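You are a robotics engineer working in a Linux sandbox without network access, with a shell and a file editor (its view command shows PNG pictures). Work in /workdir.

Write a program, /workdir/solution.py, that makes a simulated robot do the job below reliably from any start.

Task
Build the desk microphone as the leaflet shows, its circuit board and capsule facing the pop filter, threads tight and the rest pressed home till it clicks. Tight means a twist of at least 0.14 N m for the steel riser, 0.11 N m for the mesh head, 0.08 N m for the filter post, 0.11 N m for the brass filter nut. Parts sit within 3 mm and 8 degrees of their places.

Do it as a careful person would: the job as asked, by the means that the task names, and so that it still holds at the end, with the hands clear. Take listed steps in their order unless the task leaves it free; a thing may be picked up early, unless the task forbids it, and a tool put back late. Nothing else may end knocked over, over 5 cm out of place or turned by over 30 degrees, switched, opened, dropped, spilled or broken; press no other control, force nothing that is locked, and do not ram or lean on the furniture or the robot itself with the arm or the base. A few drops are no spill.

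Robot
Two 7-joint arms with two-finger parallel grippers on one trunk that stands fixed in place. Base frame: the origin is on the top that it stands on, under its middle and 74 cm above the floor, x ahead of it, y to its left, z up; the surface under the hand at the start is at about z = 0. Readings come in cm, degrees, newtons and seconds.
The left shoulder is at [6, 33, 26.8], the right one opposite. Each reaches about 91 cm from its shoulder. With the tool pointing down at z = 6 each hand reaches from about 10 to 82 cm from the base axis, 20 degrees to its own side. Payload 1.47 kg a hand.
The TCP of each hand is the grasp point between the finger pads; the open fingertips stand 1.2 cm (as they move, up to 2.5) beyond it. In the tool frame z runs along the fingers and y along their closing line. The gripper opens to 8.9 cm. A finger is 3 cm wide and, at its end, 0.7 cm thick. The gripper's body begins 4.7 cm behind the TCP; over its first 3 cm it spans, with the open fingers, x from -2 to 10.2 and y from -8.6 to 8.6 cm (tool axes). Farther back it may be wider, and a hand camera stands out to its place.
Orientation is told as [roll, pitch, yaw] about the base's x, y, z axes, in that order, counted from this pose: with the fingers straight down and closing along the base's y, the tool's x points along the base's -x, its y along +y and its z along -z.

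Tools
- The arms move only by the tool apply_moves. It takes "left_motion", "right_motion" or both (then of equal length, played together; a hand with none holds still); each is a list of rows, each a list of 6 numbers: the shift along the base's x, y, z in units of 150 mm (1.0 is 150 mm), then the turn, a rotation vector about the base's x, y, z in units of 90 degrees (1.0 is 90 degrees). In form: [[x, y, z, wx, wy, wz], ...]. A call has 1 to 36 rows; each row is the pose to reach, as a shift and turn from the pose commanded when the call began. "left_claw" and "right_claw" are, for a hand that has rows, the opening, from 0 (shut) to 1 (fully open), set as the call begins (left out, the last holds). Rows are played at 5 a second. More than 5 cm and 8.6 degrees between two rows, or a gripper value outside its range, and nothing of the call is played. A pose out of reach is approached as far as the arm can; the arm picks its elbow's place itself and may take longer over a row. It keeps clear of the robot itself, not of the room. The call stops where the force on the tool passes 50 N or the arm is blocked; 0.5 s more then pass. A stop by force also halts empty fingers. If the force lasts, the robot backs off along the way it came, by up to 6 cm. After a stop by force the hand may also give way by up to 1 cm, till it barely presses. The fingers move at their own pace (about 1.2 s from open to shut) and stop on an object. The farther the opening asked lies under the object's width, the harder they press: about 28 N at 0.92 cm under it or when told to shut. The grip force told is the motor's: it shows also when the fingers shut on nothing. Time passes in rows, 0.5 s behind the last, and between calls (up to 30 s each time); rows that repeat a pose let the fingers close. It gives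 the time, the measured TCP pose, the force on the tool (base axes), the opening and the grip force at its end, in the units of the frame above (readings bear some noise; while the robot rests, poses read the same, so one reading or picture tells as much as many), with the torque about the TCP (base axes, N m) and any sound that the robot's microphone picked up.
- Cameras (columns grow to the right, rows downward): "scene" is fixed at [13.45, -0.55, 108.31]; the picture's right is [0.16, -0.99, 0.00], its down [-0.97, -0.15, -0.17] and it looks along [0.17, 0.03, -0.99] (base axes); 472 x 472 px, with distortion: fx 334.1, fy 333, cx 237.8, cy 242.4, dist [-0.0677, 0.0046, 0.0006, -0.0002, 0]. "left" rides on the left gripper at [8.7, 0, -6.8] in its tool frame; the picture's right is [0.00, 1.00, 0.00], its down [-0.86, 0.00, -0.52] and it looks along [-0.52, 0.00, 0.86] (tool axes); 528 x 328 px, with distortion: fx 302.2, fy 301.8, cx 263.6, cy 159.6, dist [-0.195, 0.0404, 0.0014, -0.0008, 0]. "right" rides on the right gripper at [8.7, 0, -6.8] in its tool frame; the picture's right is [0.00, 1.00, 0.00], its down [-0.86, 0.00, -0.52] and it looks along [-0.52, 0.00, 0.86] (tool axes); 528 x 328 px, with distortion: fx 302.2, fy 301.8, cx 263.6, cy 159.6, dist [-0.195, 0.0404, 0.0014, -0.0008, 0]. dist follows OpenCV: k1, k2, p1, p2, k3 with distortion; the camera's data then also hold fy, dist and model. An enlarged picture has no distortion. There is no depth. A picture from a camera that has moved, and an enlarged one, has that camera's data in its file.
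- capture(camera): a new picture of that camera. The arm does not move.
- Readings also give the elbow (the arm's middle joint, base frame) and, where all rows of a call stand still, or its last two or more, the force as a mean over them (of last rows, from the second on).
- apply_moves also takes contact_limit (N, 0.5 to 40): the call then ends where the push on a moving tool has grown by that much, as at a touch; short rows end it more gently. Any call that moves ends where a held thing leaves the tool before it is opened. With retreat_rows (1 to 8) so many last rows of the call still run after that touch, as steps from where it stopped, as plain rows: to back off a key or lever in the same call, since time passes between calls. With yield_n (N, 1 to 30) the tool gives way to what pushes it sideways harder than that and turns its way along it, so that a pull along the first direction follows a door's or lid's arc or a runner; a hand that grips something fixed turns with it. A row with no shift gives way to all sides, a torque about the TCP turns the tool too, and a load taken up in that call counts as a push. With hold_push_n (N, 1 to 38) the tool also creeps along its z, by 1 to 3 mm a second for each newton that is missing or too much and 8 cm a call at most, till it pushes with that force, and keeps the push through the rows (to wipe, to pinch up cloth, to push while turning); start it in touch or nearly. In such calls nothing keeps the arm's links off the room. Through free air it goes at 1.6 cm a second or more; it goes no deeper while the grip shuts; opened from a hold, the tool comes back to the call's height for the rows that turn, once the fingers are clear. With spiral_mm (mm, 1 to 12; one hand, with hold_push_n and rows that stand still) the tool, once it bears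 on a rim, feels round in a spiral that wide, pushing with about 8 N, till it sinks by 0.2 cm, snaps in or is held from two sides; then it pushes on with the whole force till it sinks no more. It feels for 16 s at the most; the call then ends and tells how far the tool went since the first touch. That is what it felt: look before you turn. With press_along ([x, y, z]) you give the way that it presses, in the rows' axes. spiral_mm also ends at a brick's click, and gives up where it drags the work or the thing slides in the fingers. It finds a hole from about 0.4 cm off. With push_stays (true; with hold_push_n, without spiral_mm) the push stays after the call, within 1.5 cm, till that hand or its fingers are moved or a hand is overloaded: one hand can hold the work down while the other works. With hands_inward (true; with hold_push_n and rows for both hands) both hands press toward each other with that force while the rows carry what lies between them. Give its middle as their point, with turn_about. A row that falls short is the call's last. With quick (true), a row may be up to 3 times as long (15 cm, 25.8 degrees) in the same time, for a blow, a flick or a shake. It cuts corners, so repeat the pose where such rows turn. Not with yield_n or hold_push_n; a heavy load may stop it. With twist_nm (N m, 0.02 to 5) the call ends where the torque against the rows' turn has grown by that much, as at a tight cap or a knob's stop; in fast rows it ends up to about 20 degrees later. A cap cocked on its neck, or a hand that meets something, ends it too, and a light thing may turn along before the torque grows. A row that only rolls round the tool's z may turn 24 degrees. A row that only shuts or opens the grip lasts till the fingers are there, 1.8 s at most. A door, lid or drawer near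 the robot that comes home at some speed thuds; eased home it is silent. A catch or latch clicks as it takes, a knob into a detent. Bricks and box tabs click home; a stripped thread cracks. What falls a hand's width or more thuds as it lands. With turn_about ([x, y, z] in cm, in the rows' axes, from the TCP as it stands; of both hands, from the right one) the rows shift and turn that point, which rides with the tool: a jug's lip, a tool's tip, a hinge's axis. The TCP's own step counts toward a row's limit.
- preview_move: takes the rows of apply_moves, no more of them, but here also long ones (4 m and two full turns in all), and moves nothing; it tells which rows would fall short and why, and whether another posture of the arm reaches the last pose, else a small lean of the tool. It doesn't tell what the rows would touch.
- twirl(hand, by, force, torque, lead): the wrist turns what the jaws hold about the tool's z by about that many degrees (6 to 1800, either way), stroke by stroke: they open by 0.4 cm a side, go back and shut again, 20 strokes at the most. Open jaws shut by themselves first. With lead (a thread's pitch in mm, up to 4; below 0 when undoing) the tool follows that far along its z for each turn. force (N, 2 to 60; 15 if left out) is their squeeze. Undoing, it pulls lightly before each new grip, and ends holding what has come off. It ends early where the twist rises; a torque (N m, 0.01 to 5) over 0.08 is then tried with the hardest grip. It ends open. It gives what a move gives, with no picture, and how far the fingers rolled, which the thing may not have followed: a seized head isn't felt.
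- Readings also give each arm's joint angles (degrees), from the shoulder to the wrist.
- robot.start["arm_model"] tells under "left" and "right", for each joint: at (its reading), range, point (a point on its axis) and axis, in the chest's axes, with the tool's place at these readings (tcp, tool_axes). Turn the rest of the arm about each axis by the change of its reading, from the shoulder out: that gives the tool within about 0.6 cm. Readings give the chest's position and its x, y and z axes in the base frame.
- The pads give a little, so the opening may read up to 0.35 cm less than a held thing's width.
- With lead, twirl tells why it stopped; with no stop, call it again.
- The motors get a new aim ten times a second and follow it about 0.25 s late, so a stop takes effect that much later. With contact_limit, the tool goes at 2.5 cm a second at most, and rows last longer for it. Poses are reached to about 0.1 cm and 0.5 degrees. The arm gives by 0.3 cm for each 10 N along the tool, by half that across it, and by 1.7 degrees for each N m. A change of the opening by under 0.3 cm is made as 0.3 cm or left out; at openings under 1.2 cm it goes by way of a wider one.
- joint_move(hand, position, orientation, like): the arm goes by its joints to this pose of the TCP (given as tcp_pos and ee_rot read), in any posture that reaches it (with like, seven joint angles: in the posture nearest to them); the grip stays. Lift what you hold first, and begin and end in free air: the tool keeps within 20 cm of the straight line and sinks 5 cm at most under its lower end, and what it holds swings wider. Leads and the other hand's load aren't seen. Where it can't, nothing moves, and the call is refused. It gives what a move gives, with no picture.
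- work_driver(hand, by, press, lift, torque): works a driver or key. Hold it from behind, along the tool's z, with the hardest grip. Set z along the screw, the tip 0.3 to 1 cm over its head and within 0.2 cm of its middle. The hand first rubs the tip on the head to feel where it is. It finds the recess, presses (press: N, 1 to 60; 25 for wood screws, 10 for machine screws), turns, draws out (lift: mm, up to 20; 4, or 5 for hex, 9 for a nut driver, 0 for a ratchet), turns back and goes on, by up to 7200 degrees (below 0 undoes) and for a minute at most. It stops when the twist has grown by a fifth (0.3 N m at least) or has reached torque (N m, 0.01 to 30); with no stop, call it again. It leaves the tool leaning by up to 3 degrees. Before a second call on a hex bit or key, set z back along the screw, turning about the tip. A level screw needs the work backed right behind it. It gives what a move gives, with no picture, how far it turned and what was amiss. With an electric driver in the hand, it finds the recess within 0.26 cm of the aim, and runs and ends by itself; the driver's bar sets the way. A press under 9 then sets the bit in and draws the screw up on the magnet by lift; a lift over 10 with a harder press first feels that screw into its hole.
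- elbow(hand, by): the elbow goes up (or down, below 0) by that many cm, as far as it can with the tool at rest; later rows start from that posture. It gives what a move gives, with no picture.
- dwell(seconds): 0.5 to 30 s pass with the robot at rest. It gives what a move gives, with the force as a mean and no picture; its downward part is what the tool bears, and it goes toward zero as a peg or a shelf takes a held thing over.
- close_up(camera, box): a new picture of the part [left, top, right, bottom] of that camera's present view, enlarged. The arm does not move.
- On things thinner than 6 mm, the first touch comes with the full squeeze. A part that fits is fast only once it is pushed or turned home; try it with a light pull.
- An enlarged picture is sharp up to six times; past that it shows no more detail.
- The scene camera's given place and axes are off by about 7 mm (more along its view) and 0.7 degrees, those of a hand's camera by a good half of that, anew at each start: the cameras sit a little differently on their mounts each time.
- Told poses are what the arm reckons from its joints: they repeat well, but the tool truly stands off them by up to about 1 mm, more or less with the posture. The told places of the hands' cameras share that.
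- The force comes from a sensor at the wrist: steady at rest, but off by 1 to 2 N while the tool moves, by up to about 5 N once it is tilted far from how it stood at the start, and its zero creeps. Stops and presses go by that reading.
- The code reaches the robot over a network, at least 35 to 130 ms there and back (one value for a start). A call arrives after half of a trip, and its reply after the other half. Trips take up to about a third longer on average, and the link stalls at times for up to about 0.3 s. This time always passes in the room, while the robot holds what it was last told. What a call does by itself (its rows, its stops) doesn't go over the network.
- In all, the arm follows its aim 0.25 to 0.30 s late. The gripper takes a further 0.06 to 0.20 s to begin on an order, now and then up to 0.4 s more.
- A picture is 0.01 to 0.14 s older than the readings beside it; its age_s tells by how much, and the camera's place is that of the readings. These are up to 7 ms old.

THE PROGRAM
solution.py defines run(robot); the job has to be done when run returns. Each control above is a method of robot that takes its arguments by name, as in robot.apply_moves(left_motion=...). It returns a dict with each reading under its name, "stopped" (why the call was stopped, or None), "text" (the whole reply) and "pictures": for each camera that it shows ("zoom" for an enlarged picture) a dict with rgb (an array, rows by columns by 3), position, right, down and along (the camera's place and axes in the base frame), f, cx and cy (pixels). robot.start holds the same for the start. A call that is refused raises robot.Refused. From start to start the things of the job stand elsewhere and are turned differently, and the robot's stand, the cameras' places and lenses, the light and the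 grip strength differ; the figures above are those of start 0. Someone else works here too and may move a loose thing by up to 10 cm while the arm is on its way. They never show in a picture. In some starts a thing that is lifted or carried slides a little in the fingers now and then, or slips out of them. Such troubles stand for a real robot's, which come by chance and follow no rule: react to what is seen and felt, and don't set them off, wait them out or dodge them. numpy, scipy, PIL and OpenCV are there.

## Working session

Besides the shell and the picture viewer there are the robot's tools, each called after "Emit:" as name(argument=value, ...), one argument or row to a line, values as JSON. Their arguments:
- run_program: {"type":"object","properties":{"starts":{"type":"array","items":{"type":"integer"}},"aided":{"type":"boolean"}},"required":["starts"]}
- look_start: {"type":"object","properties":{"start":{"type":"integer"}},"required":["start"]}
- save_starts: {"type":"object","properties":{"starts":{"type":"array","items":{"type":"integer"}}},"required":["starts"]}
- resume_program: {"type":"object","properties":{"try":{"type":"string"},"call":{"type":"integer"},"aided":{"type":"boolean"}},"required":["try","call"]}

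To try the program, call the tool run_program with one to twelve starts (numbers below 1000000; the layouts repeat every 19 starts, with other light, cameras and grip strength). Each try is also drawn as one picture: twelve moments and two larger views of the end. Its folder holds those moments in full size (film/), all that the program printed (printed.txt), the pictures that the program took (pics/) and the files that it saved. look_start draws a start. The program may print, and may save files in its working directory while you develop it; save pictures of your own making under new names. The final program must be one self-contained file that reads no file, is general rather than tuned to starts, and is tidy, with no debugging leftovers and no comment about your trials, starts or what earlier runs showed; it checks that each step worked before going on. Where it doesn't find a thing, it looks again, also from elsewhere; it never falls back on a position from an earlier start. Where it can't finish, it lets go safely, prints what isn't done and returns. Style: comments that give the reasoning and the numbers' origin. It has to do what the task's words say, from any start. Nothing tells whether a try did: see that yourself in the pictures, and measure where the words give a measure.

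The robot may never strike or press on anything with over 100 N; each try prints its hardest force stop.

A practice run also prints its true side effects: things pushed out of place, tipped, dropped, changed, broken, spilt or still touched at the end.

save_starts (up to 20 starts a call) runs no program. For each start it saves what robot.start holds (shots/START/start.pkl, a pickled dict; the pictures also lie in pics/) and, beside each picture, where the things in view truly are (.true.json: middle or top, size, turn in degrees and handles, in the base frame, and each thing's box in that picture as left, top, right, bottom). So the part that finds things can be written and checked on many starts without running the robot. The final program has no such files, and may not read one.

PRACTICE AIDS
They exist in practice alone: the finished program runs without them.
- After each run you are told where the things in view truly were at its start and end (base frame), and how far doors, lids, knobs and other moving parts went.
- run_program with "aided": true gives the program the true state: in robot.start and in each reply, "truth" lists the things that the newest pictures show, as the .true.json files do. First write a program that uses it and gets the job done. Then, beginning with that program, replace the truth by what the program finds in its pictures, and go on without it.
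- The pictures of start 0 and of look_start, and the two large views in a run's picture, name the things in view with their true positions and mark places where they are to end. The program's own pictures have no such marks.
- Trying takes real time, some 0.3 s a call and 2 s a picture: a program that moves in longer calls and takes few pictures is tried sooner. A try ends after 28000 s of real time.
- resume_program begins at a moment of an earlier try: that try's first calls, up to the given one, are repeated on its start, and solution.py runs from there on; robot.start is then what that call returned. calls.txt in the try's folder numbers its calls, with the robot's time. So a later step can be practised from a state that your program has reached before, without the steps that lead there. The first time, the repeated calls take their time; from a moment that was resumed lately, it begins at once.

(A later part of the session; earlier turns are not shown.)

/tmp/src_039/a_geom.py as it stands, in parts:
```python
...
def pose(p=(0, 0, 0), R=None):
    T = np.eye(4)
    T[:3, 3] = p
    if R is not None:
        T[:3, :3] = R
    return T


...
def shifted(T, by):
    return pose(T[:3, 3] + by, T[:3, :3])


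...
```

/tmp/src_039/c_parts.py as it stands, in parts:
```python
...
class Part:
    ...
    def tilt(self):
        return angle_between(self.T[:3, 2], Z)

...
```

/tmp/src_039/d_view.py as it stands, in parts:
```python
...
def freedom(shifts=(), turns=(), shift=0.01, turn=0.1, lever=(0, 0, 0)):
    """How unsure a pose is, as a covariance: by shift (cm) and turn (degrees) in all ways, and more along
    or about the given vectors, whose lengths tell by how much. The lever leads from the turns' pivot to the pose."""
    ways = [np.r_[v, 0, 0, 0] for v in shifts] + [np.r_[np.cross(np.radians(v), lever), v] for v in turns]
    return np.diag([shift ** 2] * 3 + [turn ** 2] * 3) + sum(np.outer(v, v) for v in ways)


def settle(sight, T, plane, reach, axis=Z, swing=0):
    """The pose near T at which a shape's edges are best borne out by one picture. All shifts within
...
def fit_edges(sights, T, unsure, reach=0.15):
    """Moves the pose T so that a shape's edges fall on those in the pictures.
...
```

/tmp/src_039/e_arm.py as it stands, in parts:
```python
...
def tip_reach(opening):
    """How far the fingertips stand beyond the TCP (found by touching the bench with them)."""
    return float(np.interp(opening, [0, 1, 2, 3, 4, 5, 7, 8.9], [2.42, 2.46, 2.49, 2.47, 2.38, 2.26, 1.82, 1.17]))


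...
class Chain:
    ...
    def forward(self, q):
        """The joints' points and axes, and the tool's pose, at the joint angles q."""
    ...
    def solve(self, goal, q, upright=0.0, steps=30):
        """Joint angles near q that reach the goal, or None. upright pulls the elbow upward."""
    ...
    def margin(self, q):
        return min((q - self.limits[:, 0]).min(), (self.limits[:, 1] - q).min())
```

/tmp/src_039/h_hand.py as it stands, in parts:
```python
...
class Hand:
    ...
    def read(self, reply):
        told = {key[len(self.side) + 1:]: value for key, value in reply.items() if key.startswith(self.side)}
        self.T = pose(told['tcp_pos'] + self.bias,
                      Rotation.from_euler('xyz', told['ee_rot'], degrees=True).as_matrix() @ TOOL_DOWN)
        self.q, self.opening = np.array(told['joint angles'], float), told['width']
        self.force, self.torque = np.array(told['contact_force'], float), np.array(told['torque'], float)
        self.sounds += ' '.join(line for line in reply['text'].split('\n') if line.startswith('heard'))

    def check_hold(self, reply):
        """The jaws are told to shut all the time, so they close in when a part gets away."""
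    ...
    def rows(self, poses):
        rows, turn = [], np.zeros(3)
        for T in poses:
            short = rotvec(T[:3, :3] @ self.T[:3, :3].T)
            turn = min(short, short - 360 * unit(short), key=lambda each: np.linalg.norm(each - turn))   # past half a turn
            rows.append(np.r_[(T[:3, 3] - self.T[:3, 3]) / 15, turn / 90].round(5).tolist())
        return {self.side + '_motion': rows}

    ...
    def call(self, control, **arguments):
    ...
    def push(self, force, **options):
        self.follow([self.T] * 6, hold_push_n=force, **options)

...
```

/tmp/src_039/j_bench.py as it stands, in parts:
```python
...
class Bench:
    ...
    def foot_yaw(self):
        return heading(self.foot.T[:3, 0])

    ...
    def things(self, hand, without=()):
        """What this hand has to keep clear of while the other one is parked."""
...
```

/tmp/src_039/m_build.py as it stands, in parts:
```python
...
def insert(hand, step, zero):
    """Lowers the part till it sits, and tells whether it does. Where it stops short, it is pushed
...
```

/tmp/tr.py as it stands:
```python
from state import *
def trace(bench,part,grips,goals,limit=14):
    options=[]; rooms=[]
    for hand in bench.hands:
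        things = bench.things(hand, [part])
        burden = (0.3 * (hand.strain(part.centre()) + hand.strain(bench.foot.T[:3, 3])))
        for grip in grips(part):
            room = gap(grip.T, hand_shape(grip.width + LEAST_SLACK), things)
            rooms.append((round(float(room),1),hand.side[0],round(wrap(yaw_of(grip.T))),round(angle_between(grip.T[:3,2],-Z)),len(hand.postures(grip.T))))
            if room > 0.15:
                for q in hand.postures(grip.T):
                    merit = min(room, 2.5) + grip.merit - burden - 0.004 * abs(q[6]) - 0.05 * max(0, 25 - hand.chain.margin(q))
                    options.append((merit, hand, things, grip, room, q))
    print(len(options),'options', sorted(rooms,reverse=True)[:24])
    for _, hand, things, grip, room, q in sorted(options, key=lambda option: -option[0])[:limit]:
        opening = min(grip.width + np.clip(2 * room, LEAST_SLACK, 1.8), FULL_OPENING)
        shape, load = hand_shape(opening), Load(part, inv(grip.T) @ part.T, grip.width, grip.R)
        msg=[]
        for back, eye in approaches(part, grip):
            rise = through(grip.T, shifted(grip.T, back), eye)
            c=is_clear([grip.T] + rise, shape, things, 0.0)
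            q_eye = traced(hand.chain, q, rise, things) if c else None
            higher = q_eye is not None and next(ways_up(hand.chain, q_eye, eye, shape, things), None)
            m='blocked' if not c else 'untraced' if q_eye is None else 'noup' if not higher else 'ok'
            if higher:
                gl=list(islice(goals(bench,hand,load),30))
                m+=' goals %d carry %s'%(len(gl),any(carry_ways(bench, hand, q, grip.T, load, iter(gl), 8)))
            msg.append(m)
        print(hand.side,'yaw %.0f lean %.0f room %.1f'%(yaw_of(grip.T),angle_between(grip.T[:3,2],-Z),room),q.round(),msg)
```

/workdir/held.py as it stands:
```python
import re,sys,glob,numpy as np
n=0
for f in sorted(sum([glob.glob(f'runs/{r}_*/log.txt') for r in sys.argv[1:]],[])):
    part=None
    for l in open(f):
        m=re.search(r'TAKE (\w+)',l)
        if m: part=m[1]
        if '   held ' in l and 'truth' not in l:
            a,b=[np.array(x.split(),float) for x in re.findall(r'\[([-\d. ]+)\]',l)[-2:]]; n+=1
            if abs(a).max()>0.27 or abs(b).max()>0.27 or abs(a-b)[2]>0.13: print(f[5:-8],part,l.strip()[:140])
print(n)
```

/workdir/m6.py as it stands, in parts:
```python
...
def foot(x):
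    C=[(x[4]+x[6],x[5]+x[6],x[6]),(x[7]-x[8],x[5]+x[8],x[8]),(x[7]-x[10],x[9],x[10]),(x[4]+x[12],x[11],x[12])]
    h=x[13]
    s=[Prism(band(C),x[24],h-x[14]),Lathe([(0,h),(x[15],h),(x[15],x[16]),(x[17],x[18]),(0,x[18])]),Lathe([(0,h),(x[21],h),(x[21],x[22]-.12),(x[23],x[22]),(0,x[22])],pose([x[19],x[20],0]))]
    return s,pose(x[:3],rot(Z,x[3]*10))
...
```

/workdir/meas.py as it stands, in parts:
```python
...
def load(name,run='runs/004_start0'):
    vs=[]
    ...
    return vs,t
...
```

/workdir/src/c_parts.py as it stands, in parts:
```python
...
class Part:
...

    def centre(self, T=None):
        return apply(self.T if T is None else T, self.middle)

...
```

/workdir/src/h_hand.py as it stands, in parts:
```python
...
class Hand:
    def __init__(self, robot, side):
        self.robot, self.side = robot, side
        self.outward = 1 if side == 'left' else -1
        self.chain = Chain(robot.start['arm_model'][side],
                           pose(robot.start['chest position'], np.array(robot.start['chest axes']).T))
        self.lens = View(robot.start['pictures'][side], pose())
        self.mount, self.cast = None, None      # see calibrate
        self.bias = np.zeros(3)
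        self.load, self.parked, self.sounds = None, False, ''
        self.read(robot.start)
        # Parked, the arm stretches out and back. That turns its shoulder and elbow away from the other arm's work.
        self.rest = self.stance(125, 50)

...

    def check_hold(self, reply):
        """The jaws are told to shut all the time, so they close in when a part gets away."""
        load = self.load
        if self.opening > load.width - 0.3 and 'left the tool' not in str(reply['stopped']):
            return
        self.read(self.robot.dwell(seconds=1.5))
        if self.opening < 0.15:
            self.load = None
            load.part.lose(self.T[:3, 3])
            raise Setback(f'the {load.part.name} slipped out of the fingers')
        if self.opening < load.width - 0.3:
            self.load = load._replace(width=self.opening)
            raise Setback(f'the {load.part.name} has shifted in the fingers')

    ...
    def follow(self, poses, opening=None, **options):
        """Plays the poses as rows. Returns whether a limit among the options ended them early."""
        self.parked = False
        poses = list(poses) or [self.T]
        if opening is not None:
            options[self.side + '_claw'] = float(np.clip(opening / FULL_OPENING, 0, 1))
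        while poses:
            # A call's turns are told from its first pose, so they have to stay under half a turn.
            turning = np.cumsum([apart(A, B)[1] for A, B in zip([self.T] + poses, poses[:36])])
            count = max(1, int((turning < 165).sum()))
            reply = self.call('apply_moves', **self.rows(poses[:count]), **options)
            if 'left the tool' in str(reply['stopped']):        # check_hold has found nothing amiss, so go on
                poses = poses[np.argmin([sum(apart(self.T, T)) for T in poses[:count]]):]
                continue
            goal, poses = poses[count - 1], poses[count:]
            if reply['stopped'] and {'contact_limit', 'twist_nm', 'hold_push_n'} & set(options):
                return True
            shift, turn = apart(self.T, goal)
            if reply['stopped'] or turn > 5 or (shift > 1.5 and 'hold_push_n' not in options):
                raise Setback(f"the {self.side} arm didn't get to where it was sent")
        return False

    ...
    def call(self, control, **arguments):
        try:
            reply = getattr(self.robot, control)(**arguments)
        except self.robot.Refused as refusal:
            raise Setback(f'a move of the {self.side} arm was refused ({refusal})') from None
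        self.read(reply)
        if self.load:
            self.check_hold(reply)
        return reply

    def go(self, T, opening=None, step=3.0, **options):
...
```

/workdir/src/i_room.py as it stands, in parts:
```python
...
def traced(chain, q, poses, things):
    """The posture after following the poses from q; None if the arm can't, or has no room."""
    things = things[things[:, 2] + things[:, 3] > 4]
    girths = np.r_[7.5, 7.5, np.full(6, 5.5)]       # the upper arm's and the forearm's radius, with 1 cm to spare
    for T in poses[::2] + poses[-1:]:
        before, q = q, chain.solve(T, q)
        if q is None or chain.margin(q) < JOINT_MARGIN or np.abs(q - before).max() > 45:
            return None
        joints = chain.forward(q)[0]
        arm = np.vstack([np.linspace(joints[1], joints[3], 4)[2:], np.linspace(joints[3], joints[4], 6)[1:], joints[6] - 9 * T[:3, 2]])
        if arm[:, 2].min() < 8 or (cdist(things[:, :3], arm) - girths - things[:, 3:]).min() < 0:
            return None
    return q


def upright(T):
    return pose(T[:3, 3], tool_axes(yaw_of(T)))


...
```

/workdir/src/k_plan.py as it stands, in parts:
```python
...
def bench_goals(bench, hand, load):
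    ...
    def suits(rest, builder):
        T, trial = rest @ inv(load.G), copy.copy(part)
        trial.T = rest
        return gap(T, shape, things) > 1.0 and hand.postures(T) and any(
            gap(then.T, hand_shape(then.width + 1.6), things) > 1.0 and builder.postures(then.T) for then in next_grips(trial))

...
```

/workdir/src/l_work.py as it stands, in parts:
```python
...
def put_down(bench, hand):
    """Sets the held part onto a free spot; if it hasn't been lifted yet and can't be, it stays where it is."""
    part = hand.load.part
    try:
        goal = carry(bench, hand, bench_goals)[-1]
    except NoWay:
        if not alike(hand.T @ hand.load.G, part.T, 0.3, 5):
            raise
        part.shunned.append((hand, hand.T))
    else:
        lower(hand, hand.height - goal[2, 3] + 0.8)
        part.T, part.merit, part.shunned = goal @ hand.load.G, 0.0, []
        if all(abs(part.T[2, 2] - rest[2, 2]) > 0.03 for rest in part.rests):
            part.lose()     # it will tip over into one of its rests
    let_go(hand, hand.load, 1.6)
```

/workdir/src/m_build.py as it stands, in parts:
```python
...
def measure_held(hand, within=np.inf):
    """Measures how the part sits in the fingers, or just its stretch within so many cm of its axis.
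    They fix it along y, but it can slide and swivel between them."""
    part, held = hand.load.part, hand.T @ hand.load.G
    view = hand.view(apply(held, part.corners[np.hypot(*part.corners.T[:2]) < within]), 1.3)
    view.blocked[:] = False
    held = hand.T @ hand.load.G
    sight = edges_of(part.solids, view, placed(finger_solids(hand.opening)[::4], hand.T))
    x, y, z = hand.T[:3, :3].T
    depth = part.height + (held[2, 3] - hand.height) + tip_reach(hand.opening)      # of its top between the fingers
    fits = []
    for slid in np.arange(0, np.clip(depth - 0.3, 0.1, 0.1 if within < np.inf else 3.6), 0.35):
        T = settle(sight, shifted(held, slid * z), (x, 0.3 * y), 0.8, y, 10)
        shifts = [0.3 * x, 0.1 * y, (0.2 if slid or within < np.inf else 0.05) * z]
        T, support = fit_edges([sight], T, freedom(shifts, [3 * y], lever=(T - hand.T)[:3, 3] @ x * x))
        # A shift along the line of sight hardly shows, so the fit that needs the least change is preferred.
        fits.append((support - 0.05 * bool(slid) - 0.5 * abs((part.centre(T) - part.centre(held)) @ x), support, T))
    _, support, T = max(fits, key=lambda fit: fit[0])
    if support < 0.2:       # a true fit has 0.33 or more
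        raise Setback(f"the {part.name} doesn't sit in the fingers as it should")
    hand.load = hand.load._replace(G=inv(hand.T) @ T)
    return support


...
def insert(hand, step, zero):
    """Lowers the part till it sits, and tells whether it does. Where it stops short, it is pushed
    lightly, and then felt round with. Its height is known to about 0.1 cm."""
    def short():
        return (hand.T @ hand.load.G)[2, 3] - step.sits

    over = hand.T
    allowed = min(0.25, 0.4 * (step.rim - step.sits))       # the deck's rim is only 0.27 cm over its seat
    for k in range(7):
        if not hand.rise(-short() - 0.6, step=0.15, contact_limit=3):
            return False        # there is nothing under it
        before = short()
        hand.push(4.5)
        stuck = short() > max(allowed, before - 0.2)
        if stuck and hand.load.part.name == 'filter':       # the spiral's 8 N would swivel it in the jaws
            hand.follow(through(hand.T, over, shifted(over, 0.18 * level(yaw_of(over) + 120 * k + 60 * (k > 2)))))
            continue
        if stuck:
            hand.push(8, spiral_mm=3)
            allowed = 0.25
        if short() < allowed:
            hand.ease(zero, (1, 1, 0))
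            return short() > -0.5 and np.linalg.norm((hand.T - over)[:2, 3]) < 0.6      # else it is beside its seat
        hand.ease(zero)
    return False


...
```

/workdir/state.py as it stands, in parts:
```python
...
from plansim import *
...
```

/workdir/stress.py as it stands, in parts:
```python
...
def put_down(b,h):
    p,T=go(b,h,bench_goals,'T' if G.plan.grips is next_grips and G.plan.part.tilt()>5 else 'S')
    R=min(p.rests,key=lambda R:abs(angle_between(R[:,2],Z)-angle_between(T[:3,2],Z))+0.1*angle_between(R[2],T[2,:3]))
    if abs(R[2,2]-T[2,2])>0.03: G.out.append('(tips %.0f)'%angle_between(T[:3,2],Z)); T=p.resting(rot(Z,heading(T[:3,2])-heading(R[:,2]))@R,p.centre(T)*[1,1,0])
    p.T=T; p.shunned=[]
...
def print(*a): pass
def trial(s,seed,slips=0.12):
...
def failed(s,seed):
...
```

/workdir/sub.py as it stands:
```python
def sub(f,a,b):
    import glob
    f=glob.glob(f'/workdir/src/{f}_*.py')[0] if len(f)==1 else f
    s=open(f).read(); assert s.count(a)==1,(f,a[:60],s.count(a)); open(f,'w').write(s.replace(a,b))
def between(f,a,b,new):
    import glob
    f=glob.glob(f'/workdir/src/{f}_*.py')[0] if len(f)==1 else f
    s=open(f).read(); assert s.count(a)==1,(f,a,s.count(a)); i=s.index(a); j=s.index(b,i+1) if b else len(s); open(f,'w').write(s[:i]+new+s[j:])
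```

View /tmp/m.png

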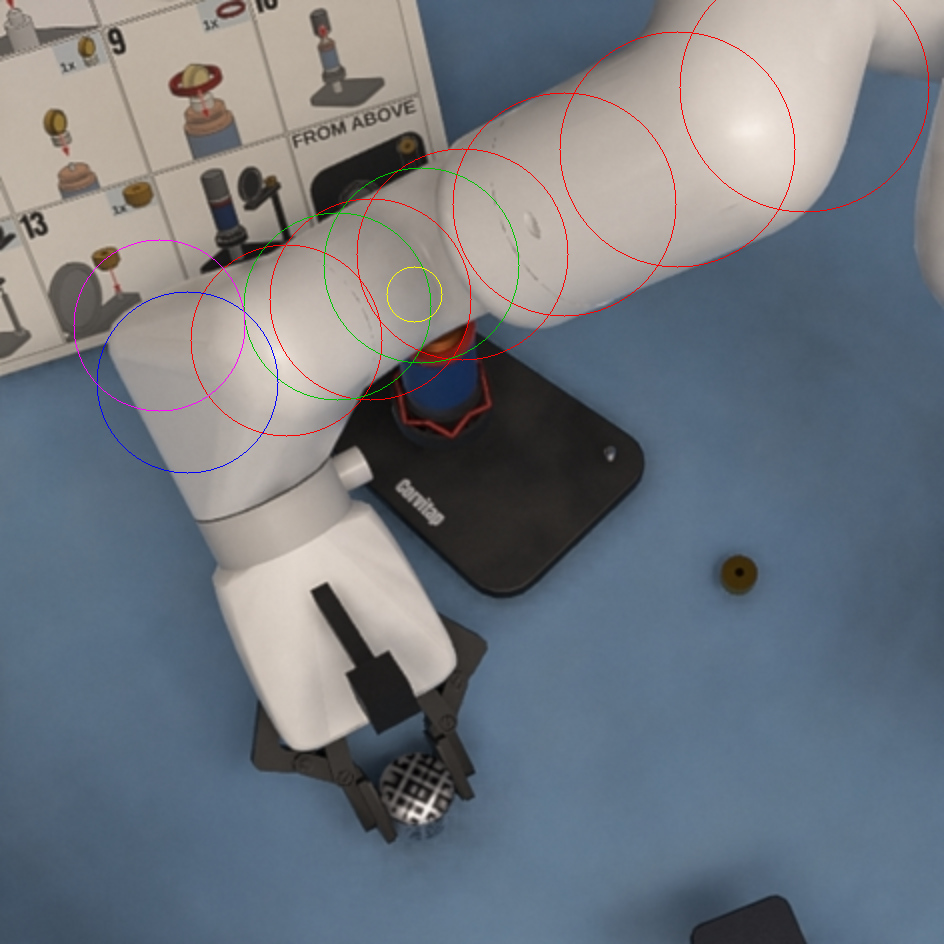

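```bash
cd /workdir && grep -h "blocked" runs/03[3-9]_*/detail.txt | awk '{print $3}' | sort | uniq -c; grep -l "blocked" runs/03[3-9]_*/detail.txt; grep -h "stopped in\|stopped" runs/039_*/detail.txt | sed 's/.*stopped/stopped/; s/[0-9.]\+/N/g; s/left\|right//' | sort | uniq -c | sort -rn | head; grep -h "" runs/039_start0/detail.txt | grep "twist" | head -3 | cut -c1-250; cat /tmp/st_a.txt /tmp/st_b.txt | grep -c . ; cat /tmp/st_a.txt /tmp/st_b.txt | grep -E "FAIL|Error|Trace" | cut -c1-100
```

```text
      1 carry
      2 put_down
runs/037_start18/detail.txt
runs/039_start15/detail.txt
    163 stopped in row N ( hand): the force on the tool changed by as muc
    112 stopped in row N ( hand): the force on the tool changed by as much
     63 stopped in row N ( hand): the force on the tool changed by as mu
     20 stopped in row N ( hand): the torque grew by the amount asked; th
     17 stopped in row N ( hand): the torque grew by the amount asked; the
     10 stopped in row N ( hand): the held thing left the tool; the comma
     10 stopped in row N ( hand): it sank and bears again, or is held from
      6 stopped in row N ( hand): the torque grew by the amount asked; th pf [(N, N), (-N, N)]
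      6 stopped in row N ( hand): it sank and bears again, or is held fro
      5 stopped in row N ( hand): the torque grew by the amount asked; the pf [(-N, N), (-N, N)]
[211 347s] run_down a l 26 {'hold_push_n': 3, 'twist_nm': 0.05} [38.31  5.52  5.97] [  0.3  -0.4 -33.5] F [ 3.  -0.7  2. ] tz 0.0 w 2.2 | [38.3, 5.5, 4.5] 168.0 0 
[215 356s] run_down a l 9 {'hold_push_n': 3, 'twist_nm': 0.15} [38.49  5.39  5.89] [  0.1   0.1 -33.8] F [1.2 1.2 2.9] tz -0.01 w 2.2 | [38.3, 5.5, 4.4] 17.0 0 
[219 364s] run_down a l 9 {'hold_push_n': 3, 'twist_nm': 0.15} [38.39  5.47  5.95] [ -0.2  -0.4 -33.5] F [ 2.8 -1.7  1.6] tz 0.02 w 2.16 | [38.3, 5.5, 4.4] -133.0 0 
75
7 2 FAIL there is no way to take the capsule at [52. 35.  2.] tilt 0 | ris:Sl ris:Tl ris:Bl mou:Bl f
2 1 FAIL there is no way to take the capsule at [21. -4.  1.] tilt 99 | ris:Tl ris:Bl mou:Bl fra:Tr 
3 1 FAIL there is no way to take the nut at [47.  3.  1.] tilt 0 | ris:Tr ris:Br mou:Bl fra:Tr fra:B
9 1 FAIL there is no way to take the deck at [ 8. -5.  2.] tilt 107 | fra:Sl dec:Sl ris:Tr ris:Br mo
3 3 FAIL there is no way to take the board at [50. 27.  2.] tilt 0 | ris:Tr ris:Br mou:Bl fra:Tr fra
```

```bash
cd /workdir && awk '/^\[(62[6-9]|6[3-5][0-9]) /' runs/039_start12/detail.txt | cut -c1-235 | sed 's/stopped in row [0-9]* (right hand)//' | head -36; python3 held.py 039 037 | cut -c1-150
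```

```text
[626 1037s] aim a r 9 {'contact_limit': 5} [ 36.99 -10.33  15.45] [  -0.1    1.4 -164.1] F [-0.1 -0.4 -1.2] tz 0.0 w 1.37 | [37.2, -10.3, 10.0] 28.0 1 
[627 1038s] build_in d r 0 {'seconds': 0.6} [ 36.99 -10.33  15.43] [  -0.1    1.3 -164.1] F [-0.2 -0.5 -1.2] tz 0.0 w 1.37 | [37.2, -10.3, 10.0] 28.0 1 
[628 1040s] insert a r 12 {'contact_limit': 3} [ 37.07 -10.32  14.98] [  -0.1    1.3 -164. ] F [-0.4 -0.6 -1.2] tz -0.02 w 1.37 | [37.3, -10.3, 9.6] 28.0 2 : the force on the tool changed by as muc
[629 1042s] insert a r 6 {'hold_push_n': 4.5} [ 37.32 -10.33  14.55] [  -0.1    1.7 -164.2] F [ 2.4 -2.   3.9] tz -0.01 w 1.37 | [37.5, -10.3, 9.1] 27.0 0 
[630 1043s] insert a r 3 {} [ 37.32 -10.34  14.55] [  -0.1    1.7 -164.2] F [ 4.4 -0.5 -0.3] tz -0.02 w 1.37 | [37.5, -10.3, 9.1] 27.0 0 
[631 1044s] insert a r 6 {'contact_limit': 3} [ 37.32 -10.34  14.55] [  -0.1    1.7 -164.1] F [ 1.9  0.6 -1.5] tz -0.02 w 1.37 | [37.5, -10.3, 9.1] 27.0 0 : the force on the tool changed by as muc
[632 1046s] insert a r 6 {'hold_push_n': 4.5} [ 37.32 -10.33  14.55] [  -0.1    1.7 -164.2] F [ 2.2 -1.8  4.1] tz -0.01 w 1.37 | [37.5, -10.3, 9.1] 27.0 0 
[633 1052s] insert a r 6 {'hold_push_n': 8, 'spiral_mm': 3} [ 37.36 -10.34  14.55] [  -0.2    1.3 -164. ] F [-2.2  0.1  0.1] tz -0.04 w 1.37 | [37.5, -10.3, 9.1] 27.0 0 : it sank and bears again, or is held
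[634 1053s] insert a r 3 {} [ 37.35 -10.34  14.55] [  -0.2    1.3 -164. ] F [-0.3  0.  -3. ] tz -0.02 w 1.37 | [37.5, -10.3, 9.1] 27.0 0 
[635 1054s] insert a r 6 {'contact_limit': 3} [ 37.35 -10.33  14.55] [  -0.1    1.3 -164. ] F [-0.9 -0.6 -0.2] tz -0.03 w 1.37 | [37.5, -10.3, 9.1] 27.0 0 : the force on the tool changed by as muc
[636 1056s] insert a r 6 {'hold_push_n': 4.5} [ 37.35 -10.33  14.55] [  -0.1    1.3 -164. ] F [-2.2 -1.8  4.4] tz -0.03 w 1.37 | [37.5, -10.3, 9.1] 27.0 0 
[637 1062s] insert a r 6 {'hold_push_n': 8, 'spiral_mm': 3} [ 37.33 -10.37  14.54] [  -0.4    1.9 -164. ] F [-0.2 -0.3  0.5] tz -0.03 w 1.37 | [37.5, -10.3, 9.1] 27.0 0 : it sank and bears again, or is held
[638 1064s] insert a r 3 {} [ 37.32 -10.37  14.54] [  -0.4    2.  -164. ] F [ 0.3  0.  -2.6] tz -0.02 w 1.37 | [37.5, -10.3, 9.1] 27.0 0 
[639 1065s] insert a r 6 {'contact_limit': 3} [ 37.33 -10.36  14.54] [  -0.3    1.9 -164. ] F [-0.9 -1.1 -0.2] tz -0.02 w 1.37 | [37.5, -10.3, 9.1] 27.0 0 : the force on the tool changed by as muc
[640 1067s] insert a r 6 {'hold_push_n': 4.5} [ 37.33 -10.36  14.54] [  -0.3    1.9 -164. ] F [-1.3 -1.5  2.3] tz -0.02 w 1.37 | [37.5, -10.3, 9.1] 27.0 0 
[641 1074s] insert a r 6 {'hold_push_n': 8, 'spiral_mm': 3} [ 37.32 -10.38  14.53] [  -0.4    2.2 -163.8] F [-0.6 -0.5  0.1] tz -0.03 w 1.37 | [37.5, -10.3, 9.1] 28.0 0 : it sank and bears again, or is held
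[642 1075s] insert a r 3 {} [ 37.32 -10.38  14.53] [  -0.4    2.3 -163.8] F [ 0.1 -0.2 -3.1] tz -0.02 w 1.37 | [37.5, -10.3, 9.1] 28.0 0 
[643 1076s] insert a r 6 {'contact_limit': 3} [ 37.33 -10.37  14.53] [  -0.3    2.2 -163.8] F [-0.9 -1.2 -0.1] tz -0.02 w 1.37 | [37.5, -10.3, 9.1] 28.0 0 : the force on the tool changed by as muc
[644 1078s] insert a r 6 {'hold_push_n': 4.5} [ 37.33 -10.37  14.53] [  -0.3    2.2 -163.9] F [-2.3 -2.2  4.2] tz -0.03 w 1.37 | [37.5, -10.3, 9.1] 28.0 0 
[645 1084s] insert a r 6 {'hold_push_n': 8, 'spiral_mm': 3} [ 37.3  -10.44  14.54] [  -0.5    2.6 -163.4] F [-0.3  0.  -0.1] tz -0.04 w 1.37 | [37.5, -10.4, 9.1] 28.0 0 : it sank and bears again, or is held
[646 1086s] insert a r 3 {} [ 37.29 -10.44  14.54] [  -0.5    2.6 -163.4] F [ 0.1  0.4 -2.9] tz -0.02 w 1.37 | [37.5, -10.4, 9.1] 28.0 0 
[647 1087s] insert a r 6 {'contact_limit': 3} [ 37.3  -10.44  14.54] [  -0.5    2.6 -163.4] F [-1.1 -0.6  0. ] tz -0.03 w 1.37 | [37.5, -10.4, 9.1] 28.0 0 : the force on the tool changed by as muc
[648 1089s] insert a r 6 {'hold_push_n': 4.5} [ 37.31 -10.43  14.54] [  -0.5    2.6 -163.4] F [-2.6 -1.6  4. ] tz -0.05 w 1.37 | [37.5, -10.4, 9.1] 28.0 0 
[649 1095s] insert a r 6 {'hold_push_n': 8, 'spiral_mm': 3} [ 37.29 -10.49  14.53] [  -0.7    3.  -162.8] F [-0.2 -0.3  0.4] tz -0.03 w 1.37 | [37.5, -10.4, 9.1] 29.0 0 : it sank and bears again, or is held
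[650 1096s] insert a r 3 {} [ 37.29 -10.49  14.53] [  -0.7    3.  -162.8] F [ 0.3  0.2 -2.8] tz -0.02 w 1.37 | [37.5, -10.4, 9.1] 29.0 0 
[651 1098s] insert a r 6 {'contact_limit': 3} [ 37.29 -10.48  14.53] [  -0.7    3.  -162.8] F [-0.7 -0.6 -0.3] tz -0.02 w 1.37 | [37.5, -10.4, 9.1] 29.0 0 : the force on the tool changed by as muc
[652 1099s] insert a r 6 {'hold_push_n': 4.5} [ 37.3  -10.48  14.53] [  -0.6    3.  -162.8] F [-2.1 -1.7  4. ] tz -0.01 w 1.37 | [37.5, -10.4, 9.1] 29.0 0 
[653 1106s] insert a r 6 {'hold_push_n': 8, 'spiral_mm': 3} [ 37.31 -10.5   14.48] [  -0.9    3.2 -162.8] F [-0.4  0.3  0. ] tz -0.02 w 1.37 | [37.5, -10.4, 9.1] 29.0 0 : it sank and bears again, or is held
[654 1107s] insert a r 3 {} [ 37.31 -10.5   14.48] [  -0.9    3.3 -162.8] F [-0.5  0.7 -0.1] tz -0.02 w 1.37 | [37.5, -10.4, 9.1] 29.0 0 
[655 1108s] build_in a r 3 {} [ 37.31 -10.5   14.48] [  -0.8    3.3 -162.8] F [ 0.2  0.6 -2.9] tz -0.01 w 1.37 | [37.5, -10.4, 9.1] 29.0 0 
[656 1115s] run_down a r 26 {'hold_push_n': 3, 'twist_nm': 0.05} [38.3  -9.66 14.42] [-0.8  3.8 47. ] F [-3.  -9.5  1.9] tz 0.0 w 1.37 | [38.2, -9.9, 9.1] -121.0 0 
[657 1117s] regrip a r 1 {'right_claw': 0.27} [38.34 -9.66 14.42] [-0.7  3.7 46.9] F [-0.2 -0.7 -0.1] tz -0.02 w 2.41 | [38.2, -9.9, 9.1] -121.0 0 
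[658 1120s] regrip a r 11 {} [38.02 -9.75 14.29] [  -0.4   -0.5 -162.7] F [-0.2 -0.7 -0.3] tz -0.02 w 2.41 | [38.2, -9.9, 9.1] -121.0 0 
[659 1121s] regrip a r 1 {'right_claw': 0.0} [38.08 -9.9  14.31] [  -0.3   -0.5 -162.8] F [ 0.6 -4.2  0.3] tz -0.03 w 1.41 | [38.2, -9.9, 9.1] -121.0 0 
037_start10 filter [709 1206s]    held 0.59 [ 0.02 -0.08 -0.07] tilt 0.9/1 yaw -0.4 -> [-0.03 -0.07  0.08] tilt 0.8/1 yaw -0.4
037_start11 riser [121 192s]    held 0.55 [ 0.06 -0.03 -0.04] tilt 0.1/0 -> [ 0.13 -0.    0.1 ] tilt 0.1/0
037_start11 board [307 498s]    held 0.43 [-0.17 -0.03 -0.01] tilt 0.5/1 yaw -0.2 -> [-0.3  -0.04 -0.  ] tilt 3.1/1 yaw -0.2
037_start11 filter [714 1207s]    held 0.66 [ 0.11  0.05 -0.04] tilt 0.5/3 yaw 0.0 -> [-0.09  0.06  0.15] tilt 4.4/3 yaw -0.0
037_start13 filter [772 1323s]    held 0.56 [-0.15  0.07 -0.04] tilt 0.2/0 yaw 0.5 -> [-0.32  0.09  0.2 ] tilt 3.0/0 yaw 0.5
037_start14 riser [187 344s]    held 0.49 [-0.04  0.01 -0.06] tilt 0.3/1 -> [-0.08  0.01  0.1 ] tilt 0.3/1
037_start15 riser [85 136s]    held 0.55 [ 0.29 -0.05 -0.  ] tilt 0.4/0 -> [ 0.18 -0.06  0.02] tilt 0.4/0
037_start15 mount [171 302s]    held 0.58 [-0.09 -0.09 -0.29] tilt 0.5/1 -> [-0.14 -0.09  0.05] tilt 0.7/1
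037_start15 sleeve [299 508s]    held 0.66 [-0.01  0.   -0.04] tilt 0.6/0 -> [-0.09 -0.02  0.1 ] tilt 0.4/0
037_start17 sleeve [296 498s]    held 0.68 [ 0.16  0.1  -0.1 ] tilt 0.6/0 -> [0.12 0.09 0.06] tilt 0.4/0
037_start18 sleeve [403 740s]    held 0.66 [ 0.02 -0.09 -0.02] tilt 0.3/0 -> [-0.04 -0.1   0.13] tilt 0.1/0
037_start3 capsule [389 647s]    held 0.29 [ 0.31 -0.09  0.01] tilt 0.2/0 yaw 0.2 -> [ 0.09 -0.08  0.04] tilt 3.2/0 yaw 0.2
037_start3 filter [659 1126s]    held 0.48 [ 0.28 -0.09 -0.03] tilt 0.4/0 yaw 0.3 -> [ 0.21 -0.12  0.05] tilt 0.4/0 yaw 0.3
037_start3 filter [661 1130s]    held 0.58 [ 0.05 -0.14 -0.  ] tilt 0.3/0 yaw -0.2 -> [-0.04 -0.1   0.26] tilt 2.6/0 yaw -0.2
037_start4 filter [715 1295s]    held 0.66 [-0.2  -0.08  0.12] tilt 0.1/1 yaw 0.4 -> [ 0.46 -0.03 -0.64] tilt 10.8/0 yaw -0.5
037_start4 filter [742 1336s]    held 0.36 [ 0.43 -0.07 -0.6 ] tilt 11.7/0 yaw -0.1 -> [ 0.39 -0.09 -0.47] tilt 10.5/0 yaw -0.1
037_start4 filter [744 1340s]    held 0.58 [ 0.35 -0.08 -0.49] tilt 0.3/10 yaw -0.4 -> [ 0.29 -0.12 -0.58] tilt 1.0/10 yaw -0.4
037_start4 filter [771 1379s]    held 0.38 [ 0.29 -0.04 -0.56] tilt 9.7/0 yaw -0.1 -> [ 0.34 -0.04 -0.47] tilt 10.1/0 yaw -0.1
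037_start4 filter [773 1383s]    held 0.57 [ 0.35 -0.11 -0.39] tilt 0.3/10 yaw -0.1 -> [ 0.3  -0.1  -0.52] tilt 0.7/10 yaw -0.1
039_start0 deck [448 763s]    held 0.66 [0.09 0.06 0.03] tilt 0.1/0 -> [-0.07  0.05  0.2 ] tilt 0.1/0
039_start1 frame [301 522s]    held 0.62 [-0.13 -0.02 -0.25] tilt 0.4/0 yaw -0.8 -> [-0.08 -0.03  0.01] tilt 0.1/0 yaw -0.8
039_start1 sleeve [370 627s]    held 0.67 [ 0.02 -0.11 -0.29] tilt 0.5/0 -> [-0.04 -0.12  0.07] tilt 0.2/0
039_start12 capsule [426 698s]    held 0.27 [ 0.03 -0.06 -0.03] tilt 0.4/0 yaw 0.1 -> [-0.34 -0.13 -0.04] tilt 2.7/0 yaw 0.1
039_start12 post [624 1034s]    held 0.52 [-0.06 -0.05 -0.36] tilt 0.5/0 -> [ 0.12 -0.1  -0.35] tilt 1.3/0
039_start13 deck [333 593s]    held 0.67 [ 0.06  0.11 -0.06] tilt 0.2/1 -> [-0.12  0.1   0.15] tilt 0.9/1
039_start13 nut [654 1171s]    held 0.54 [ 0.18 -0.03 -0.07] tilt 0.3/0 -> [ 0.04 -0.03  0.22] tilt 1.0/0
039_start14 frame [261 457s]    held 0.51 [ 0.06  0.02 -0.57] tilt 0.4/0 yaw -0.1 -> [ 0.05  0.02 -0.05] tilt 0.3/0 yaw -0.1
039_start14 capsule [445 803s]    held 0.39 [0.06 0.01 0.02] tilt 0.2/0 yaw -0.1 -> [-0.29 -0.02  0.42] tilt 2.2/0 yaw -0.1
039_start14 filter [697 1248s]    held 0.57 [ 0.16  0.06 -0.33] tilt 0.5/1 yaw -0.6 -> [0.03 0.02 0.12] tilt 1.0/1 yaw -0.6
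039_start14 nut [727 1297s]    held 0.57 [ 0.12 -0.13 -0.09] tilt 0.5/0 -> [-0.05 -0.14  0.21] tilt 1.2/0
039_start15 head [520 869s]    held 0.48 [ 0.23 -0.02 -0.58] tilt 0.5/0 -> [ 0.2  -0.03  0.01] tilt 0.5/0
039_start15 post [583 983s]    held 0.52 [ 0.26 -0.03 -0.38] tilt 0.7/0 -> [ 0.18 -0.05 -0.02] tilt 0.3/0
039_start15 filter [660 1122s]    held 0.61 [-0.01 -0.03 -0.22] tilt 0.4/1 yaw 0.2 -> [-0.1  -0.05  0.12] tilt 0.6/1 yaw 0.2
039_start6 nut [652 1123s]    held 0.56 [ 0.08 -0.1  -0.13] tilt 0.3/0 -> [-0.1  -0.1   0.13] tilt 1.1/0
039_start7 board [278 458s]    held 0.45 [-0.19 -0.04  0.07] tilt 0.1/0 yaw 0.1 -> [-0.28 -0.07  0.06] tilt 0.8/0 yaw 0.1
039_start7 sleeve [311 513s]    held 0.73 [ 0.22 -0.03 -0.04] tilt 0.3/0 -> [ 0.14 -0.04  0.14] tilt 0.2/0
039_start7 filter [635 1121s]    held 0.70 [0.02 0.05 0.06] tilt 0.2/2 yaw -0.1 -> [ 0.61 -0.01 -0.64] tilt 10.1/2 yaw -0.2
039_start7 filter [662 1162s]    held 0.44 [ 0.67  0.05 -0.69] tilt 11.5/1 yaw 0.0 -> [ 0.43  0.01 -0.52] tilt 7.3/1 yaw 0.0
039_start7 filter [664 1166s]    held 0.59 [ 0.4   0.04 -0.48] tilt 0.1/8 yaw -0.0 -> [ 0.64  0.04 -0.68] tilt 4.0/8 yaw -0.2
039_start7 filter [691 1208s]    held 0.44 [ 0.7   0.02 -0.76] tilt 11.1/0 yaw -0.3 -> [ 0.45  0.02 -0.57] tilt 7.1/0 yaw -0.2
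039_start7 filter [693 1212s]    held 0.65 [ 0.41 -0.06 -0.5 ] tilt 0.3/7 yaw -0.0 -> [-0.11 -0.    0.22] tilt 10.1/7 yaw 0.0
274
```

```bash
cd /workdir && python3 - <<'E'
from sub import *
between('i','''    things = things[things[:, 2] + things[:, 3] > 4]''','def upright(','''    things = things[things[:, 2] + things[:, 3] > 4]
    girths = np.r_[7.5, 7.5, np.full(11, 5.5)]      # the upper arm's and the forearm's radius, with 1 cm to spare
    for T in poses[::2] + poses[-1:]:
        before, q = q, chain.solve(T, q)
        if q is None or chain.margin(q) < JOINT_MARGIN or np.abs(q - before).max() > 45:
            return None
        joints, axes, _ = chain.forward(q)
        forearm = joints[4] + np.outer(np.arange(0, 31, 6), axes[4]) * np.sign(axes[4] @ (joints[3] - joints[4]))
        wrist = [forearm[:2] + side * axes[5] for side in (-5.5, 5.5)]      # its housing bulges along the sixth axis
        arm = np.vstack([np.linspace(joints[1], joints[3], 4)[2:], forearm, *wrist, joints[6] - 9 * T[:3, 2]])
        if arm[:, 2].min() < 7 or (cdist(things[:, :3], arm) - girths - things[:, 3:]).min() < 0:
            return None
    return q


''')
sub('h','''            if 'left the tool' in str(reply['stopped']):        # check_hold''','''            if 'left the tool' in self.stopped:     # check_hold''')
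sub('h','''            reply = self.call('apply_moves', **self.rows(poses[:count]), **options)''','''            self.call('apply_moves', **self.rows(poses[:count]), **options)''')
sub('h','''            if reply['stopped'] and {'contact_limit', 'twist_nm', 'hold_push_n'} & set(options):''','''            if self.stopped and 'blocked' not in self.stopped and {'contact_limit', 'twist_nm', 'hold_push_n'} & set(options):''')
sub('h','''            if reply['stopped'] or turn > 5''','''            if self.stopped or turn > 5''')
sub('h','''        self.read(reply)
        if self.load:
            self.check_hold(reply)
        return reply
''','''        self.read(reply)
        self.stopped = reply['stopped'] or ''
        if self.load:
            self.check_hold()
''')
sub('h','def check_hold(self, reply):','def check_hold(self):')
sub('h',"'left the tool' not in str(reply['stopped']):","'left the tool' not in self.stopped:")
sub('h',"self.load, self.parked, self.sounds = None, False, ''","self.load, self.parked = None, False\n        self.sounds, self.stopped = '', ''      # what has been heard, and why the last move ended early")
sub('m','''            hand.push(8, spiral_mm=3)
            allowed = 0.25
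''','''            hand.push(8, spiral_mm=3)
            allowed = 0.5 if 'two sides' in hand.stopped else 0.25      # it may have slid in the fingers unseen
''')
between('m','''    depth = part.height + (held[2, 3]''','''        # A shift along''','''    depth = part.height + (held[2, 3] - hand.height) + tip_reach(hand.opening)      # of its top between the fingers
    slide, swivel = (np.clip(depth - 0.3, 0.1, 3.6), 10) if within == np.inf else (0.1, 0)      # a stretch shows neither
    fits = []
    for slid in np.arange(0, slide, 0.35):
        T = settle(sight, shifted(held, slid * z), (x, 0.3 * y), 0.8, y, swivel)
        shifts = [0.3 * x, 0.1 * y, (0.2 if slid or not swivel else 0.05) * z]
        T, support = fit_edges([sight], T, freedom(shifts, [0.3 * swivel * y], lever=(T - hand.T)[:3, 3] @ x * x))
''')
sub('c','''    def centre(self, T=None):''','''    def righted(self, T):
        """A plain tube that is upside down counts as upright."""
        return T @ pose(self.height * Z, rot(X, 180)) if self.name in EITHER_END and T[2, 2] < -0.5 else T

    def centre(self, T=None):''')
sub('k','        trial.T = rest\n','        trial.T = part.righted(rest)\n')
sub('l','part.T, part.merit, part.shunned = goal @ hand.load.G, 0.0, []','part.T, part.merit, part.shunned = part.righted(goal @ hand.load.G), 0.0, []')
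sub('stress.py',"    R=min(p.rests,","    T=p.righted(T); R=min(p.rests,")
E
grep -n "reply\b" src/[i-n]_*.py; grep -n "def settle" -A22 src/*.py | cut -d- -f3- | head -40; cat /tmp/st_a.txt /tmp/st_b.txt | grep -c . ; cat /tmp/st_a.txt /tmp/st_b.txt | grep -E "FAIL|Error|Trace" | cut -c1-90
```

```text
src/d_view.py:125:def settle(sight, T, plane, reach, axis=Z, swing=0):
    """The pose near T at which a shape's edges are best borne out by one picture. All shifts within
    reach along the plane's two vectors are tried, with all turns within swing about the axis."""
    view, edges = sight
    points, ways = edges(T)
    seen = np.flatnonzero(view.shows(view.project(points), -20))
    if len(seen) < 8:
        return T
    seen = seen[::max(1, len(seen) // 120)]
    points, ways, middle = points[seen], ways[seen], points[seen].mean(0)
    step = max(2.0 / view.scale(middle), reach / 10)
    line = np.arange(-int(reach / step), int(reach / step) + 1) * step
    grid = np.stack(np.meshgrid(line, line), -1).reshape(-1, 2)
    grid = grid[np.hypot(*grid.T) <= reach + step / 2]
    shifts = (view.project(middle + grid @ np.array(plane)) - view.project(middle)).astype(np.float32)
    count = int(np.radians(swing) * np.linalg.norm(points - middle, axis=1).max() / (1.5 * step))
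    best = -np.inf, T
    for angle in np.linspace(-swing, swing, 2 * count + 1) if count else [0]:
        R = rot(axis, angle)
        pixels, across = view.normals(middle + (points - middle) @ R.T, ways @ R.T)
        merit = view.support(pixels.astype(np.float32) + shifts[:, None], across, 1.8).mean(1)
        merit -= 0.03 * ((grid ** 2).sum(1) / reach ** 2 + (angle / max(swing, 1)) ** 2)    # of equals, the nearest
        if merit.max() > best[0]:
88
7 2 FAIL there is no way to take the capsule at [52. 35.  2.] tilt 0 | ris:Sl ris:Tl ris:B
9 4 FAIL there is no way to take the capsule at [27. -9.  2.] tilt 0 | fra:Sl dec:Sl ris:T
2 1 FAIL there is no way to take the capsule at [21. -4.  1.] tilt 99 | ris:Tl ris:Bl mou:
3 1 FAIL there is no way to take the nut at [47.  3.  1.] tilt 0 | ris:Tr ris:Br mou:Bl fr
9 1 FAIL there is no way to take the deck at [ 8. -5.  2.] tilt 107 | fra:Sl dec:Sl ris:Tr
3 3 FAIL there is no way to take the board at [50. 27.  2.] tilt 0 | ris:Tr ris:Br mou:Bl 
14 3 FAIL there is no way to take the head at [ 37. -13.   3.] tilt 180 | ris:Tl ris:Bl mo
```

```bash
cd /workdir && pkill -f stress.py; cat /tmp/st_a.txt /tmp/st_b.txt | grep -E "FAIL" | awk '{printf "%s %s ", $1,$2; for(i=NF-12;i<=NF;i++) printf "%s ", $i; print ""}'; cat /tmp/st_a.txt /tmp/st_b.txt | awk '{print $NF}' | tr -d s | sort -n | tail -12 | tr '\n' ' '; cat /tmp/st_a.txt /tmp/st_b.txt | grep -o "NOTRACE\|NOCARRY" | sort | uniq -c
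sed -i 's/^from state import \*/from stress import *\nfrom state import state\nfrom builtins import print/' tr.py
cat > /tmp/t.py <<'E'
from tr import *
import sys
for s,seed,name in eval(sys.argv[1]):
    b=failed(s,seed); part=[p for p in b.loose if p.name==name][0]
    print('=====',s,seed,name,part.centre().round(1),'foot',b.foot.T[:3,3].round(1),round(b.foot_yaw()),[(p.name,p.centre().round().tolist()[:2]) for p in b.loose if p is not part])
    trace(b,part,next_grips,seat_goals if part.tilt()<5 else bench_goals,3)
    trace(b,part,shifting_grips,bench_goals,4)
E
sed -i 's/sorted(rooms,reverse=True)\[:24\]/sorted(rooms,reverse=True)[:8]/; s/iter(gl), 8)/iter(gl), 14)/' tr.py
OMP_NUM_THREADS=1 timeout 500 python3 -c "import sys; sys.path.insert(0,'.'); exec(open('/tmp/t.py').read())" "[(7,2,'capsule'),(9,4,'capsule'),(2,1,'capsule'),(3,1,'nut'),(9,1,'deck'),(3,3,'board'),(14,3,'head')]" | cut -c1-260
```

```text
7 2 79) cap:Tl (drop 0) cap:Sl cap:Bl (drop 99) cap:Sl (drop 0) fil:Sl 48s 
9 4 (tips 47) dec:Bl cap:Tr cap:Br (drop 0) pos:Sr (moved) rin:Sl fil:Sl nut:Sl 8s 
2 1 dec:Bl cap:Tr (drop 99) cap:Tr cap:Br (drop 99) fil:Sl nut:Sr hea:Tr pos:Sr 15s 
3 1 180) hea:Tr (tips 79) hea:Tr hea:Br pos:Br fil:Bl (moved) nut:Bl (drop 0) 10s 
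9 1 boa:Br sle:Bl dec:Tl (tips 47) dec:Bl (drop 107) rin:Sl nut:Sl pos:Sr fil:Sl 10s 
3 3 mou:Bl fra:Tr fra:Br (moved) pos:Sr sle:Sl nut:Sl fil:Sl dec:Sr (drop 107) dec:Sr 8s 
14 3 (drop 0) dec:Br cap:Tr cap:Br (moved) rin:Br hea:Tl hea:Bl (drop 180) pos:Sr 270s 
34 34 35 40 42 44 45 48 70 75 134 270       1 NOCARRY
     11 NOTRACE
===== 7 2 capsule [52.1 35.3  1.9] foot [26.9 16.1 -0. ] -24 [('ring', [30.0, -15.0]), ('head', [49.0, -7.0]), ('post', [56.0, -2.0]), ('filter', [35.0, 39.0]), ('nut', [30.0, -29.0])]
0 options [(-0.1, 'r', 97, 0, 0), (-0.1, 'r', -83, 0, 0), (-0.1, 'l', 97, 0, 1), (-0.1, 'l', -83, 0, 1)]
0 options [(-0.4, 'r', 97, 40, 0), (-0.4, 'r', -83, 35, 0), (-0.4, 'l', 97, 40, 1), (-0.4, 'l', -83, 35, 1), (-0.8, 'r', 97, 0, 0), (-0.8, 'r', -83, 0, 0), (-0.8, 'l', 97, 0, 1), (-0.8, 'l', -83, 0, 1)]
===== 9 4 capsule [27.3 -8.5  1.9] foot [ 15.1 -13.8  -0. ] -12 [('ring', [38.0, -3.0]), ('head', [28.0, -47.0]), ('post', [44.0, -27.0]), ('filter', [23.0, 9.0]), ('nut', [38.0, 9.0])]
0 options [(-0.1, 'r', 147, 0, 1), (-0.1, 'r', -33, 0, 1), (-0.1, 'l', 147, 0, 1), (-0.1, 'l', -33, 0, 1)]
0 options [(-0.1, 'r', 147, 40, 1), (-0.1, 'r', 147, 35, 1), (-0.1, 'r', 147, 20, 1), (-0.1, 'r', 147, 20, 1), (-0.1, 'r', 147, 0, 1), (-0.1, 'r', -33, 40, 1), (-0.1, 'r', -33, 35, 1), (-0.1, 'r', -33, 20, 1)]
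===== 2 1 capsule [21.3 -4.1  0.7] foot [ 17.4 -14.7  -0. ] 15 [('ring', [39.0, -48.0]), ('head', [35.0, -30.0]), ('post', [47.0, -18.0]), ('filter', [38.0, 0.0]), ('nut', [29.0, 6.0])]
0 options [(-0.1, 'r', 147, 35, 1), (-0.1, 'r', 147, 33, 1), (-0.1, 'l', 147, 35, 1), (-0.1, 'l', 147, 33, 1)]
0 options [(-0.1, 'r', 147, 40, 1), (-0.1, 'r', 147, 35, 1), (-0.1, 'r', 147, 20, 1), (-0.1, 'r', 147, 20, 1), (-0.1, 'r', 147, 0, 1), (-0.1, 'r', 57, 40, 0), (-0.1, 'r', 57, 20, 0), (-0.1, 'r', -33, 40, 1)]
===== 3 1 nut [46.5  2.6  0.7] foot [34.7  1.1 -0.3] 11 []
0 options [(-1.0, 'r', -174, 0, 1), (-1.0, 'l', -174, 0, 1), (-1.2, 'r', -164, 0, 1), (-1.2, 'l', -164, 0, 1), (-1.3, 'r', 176, 0, 1), (-1.3, 'l', 176, 0, 1), (-1.5, 'r', 16, 0, 1), (-1.5, 'r', -4, 0, 1)]
0 options [(0.1, 'r', 166, 35, 1), (0.1, 'l', 166, 35, 1), (-0.1, 'r', 166, 20, 1), (-0.1, 'r', 156, 35, 1), (-0.1, 'r', 156, 20, 1), (-0.1, 'r', 146, 35, 1), (-0.1, 'r', 146, 20, 1), (-0.1, 'r', 136, 35, 1)]
===== 9 1 deck [ 7.7 -4.9  1.7] foot [ 15.1 -13.8  -0. ] -12 [('capsule', [45.0, -32.0]), ('ring', [38.0, -3.0]), ('head', [28.0, -47.0]), ('post', [41.0, -18.0]), ('filter', [38.0, 18.0]), ('nut', [29.0, 6.0])]
0 options [(-0.2, 'r', 169, 35, 1), (-0.2, 'l', 169, 35, 1)]
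0 options [(-0.2, 'r', 169, 35, 1), (-0.2, 'r', -11, 40, 1), (-0.2, 'l', 169, 35, 1), (-0.2, 'l', -11, 40, 1), (-0.3, 'r', 79, 35, 0), (-0.3, 'l', 79, 35, 1), (-0.4, 'r', -101, 40, 0), (-0.5, 'r', 169, 20, 1)]
===== 3 3 board [50.1 26.7  2. ] foot [34.7  1.1 -0.3] 11 [('sleeve', [41.0, 39.0]), ('deck', [50.0, -15.0]), ('capsule', [40.0, -28.0]), ('ring', [9.0, -5.0]), ('head', [62.0, -4.0]), ('post', [44.0, -45.0]), ('filter', [32.0, 24.0]), ('nut', [20.0, -12.0])]
0 options [(-1.2, 'r', 90, 0, 0), (-1.2, 'r', -90, 0, 0), (-1.2, 'l', 90, 0, 1), (-1.2, 'l', -90, 0, 1)]
0 options [(-1.2, 'r', 90, 35, 1), (-1.2, 'r', 90, 20, 1), (-1.2, 'r', 90, 20, 0), (-1.2, 'r', 90, 0, 0), (-1.2, 'r', -90, 40, 1), (-1.2, 'r', -90, 35, 0), (-1.2, 'r', -90, 20, 1), (-1.2, 'r', -90, 20, 0)]
===== 14 3 head [ 36.6 -12.9   2.8] foot [44.   0.2 -0. ] 175 [('post', [20.0, 12.0]), ('filter', [39.0, -20.0]), ('nut', [57.0, -28.0])]
5 options [(1.7, 'r', -60, 35, 1), (1.7, 'l', -60, 35, 0), (0.6, 'r', -90, 35, 1), (0.6, 'l', -90, 35, 1), (0.3, 'r', -30, 35, 1), (0.3, 'l', -30, 35, 1), (-0.1, 'r', 150, 35, 1), (-0.1, 'r', 60, 35, 0)]
right yaw -60 lean 35 room 1.7 [ 46.  13.   3. 140. -46.  51. -33.] ['ok goals 30 carry False', 'ok goals 30 carry False', 'ok goals 30 carry False']
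right yaw -90 lean 35 room 0.6 [ 43.  21.   4. 127. -28.  62. -23.] ['ok goals 30 carry False', 'blocked', 'ok goals 30 carry False']
right yaw -30 lean 35 room 0.3 [ 43.   6.   3. 151. -71.  37. -39.] ['ok goals 30 carry False', 'ok goals 30 carry False', 'ok goals 30 carry False']
10 options [(1.4, 'r', -52, 35, 1), (1.4, 'l', -52, 35, 0), (1.3, 'r', 128, 40, 1), (1.3, 'r', 128, 0, 1), (1.3, 'r', -52, 0, 1), (1.3, 'l', 128, 40, 1), (1.3, 'l', 128, 0, 1), (1.3, 'l', -52, 0, 0)]
left yaw -232 lean 0 room 1.3 [ 56.  31.  -0. 109.  -0.  40.   5.] ['ok goals 30 carry False']
right yaw -232 lean 0 room 1.3 [ 33.   4.  -0. 151.   0.  25.  85.] ['ok goals 30 carry False']
right yaw -52 lean 0 room 1.3 [ 33.   4.   0. 151.   0.  25. -95.] ['ok goals 30 carry False']
right yaw -52 lean 20 room 1.1 [ 37.   6.   4. 148. -39.  33. -53.] ['ok goals 30 carry False', 'ok goals 30 carry False', 'ok goals 30 carry False']
```

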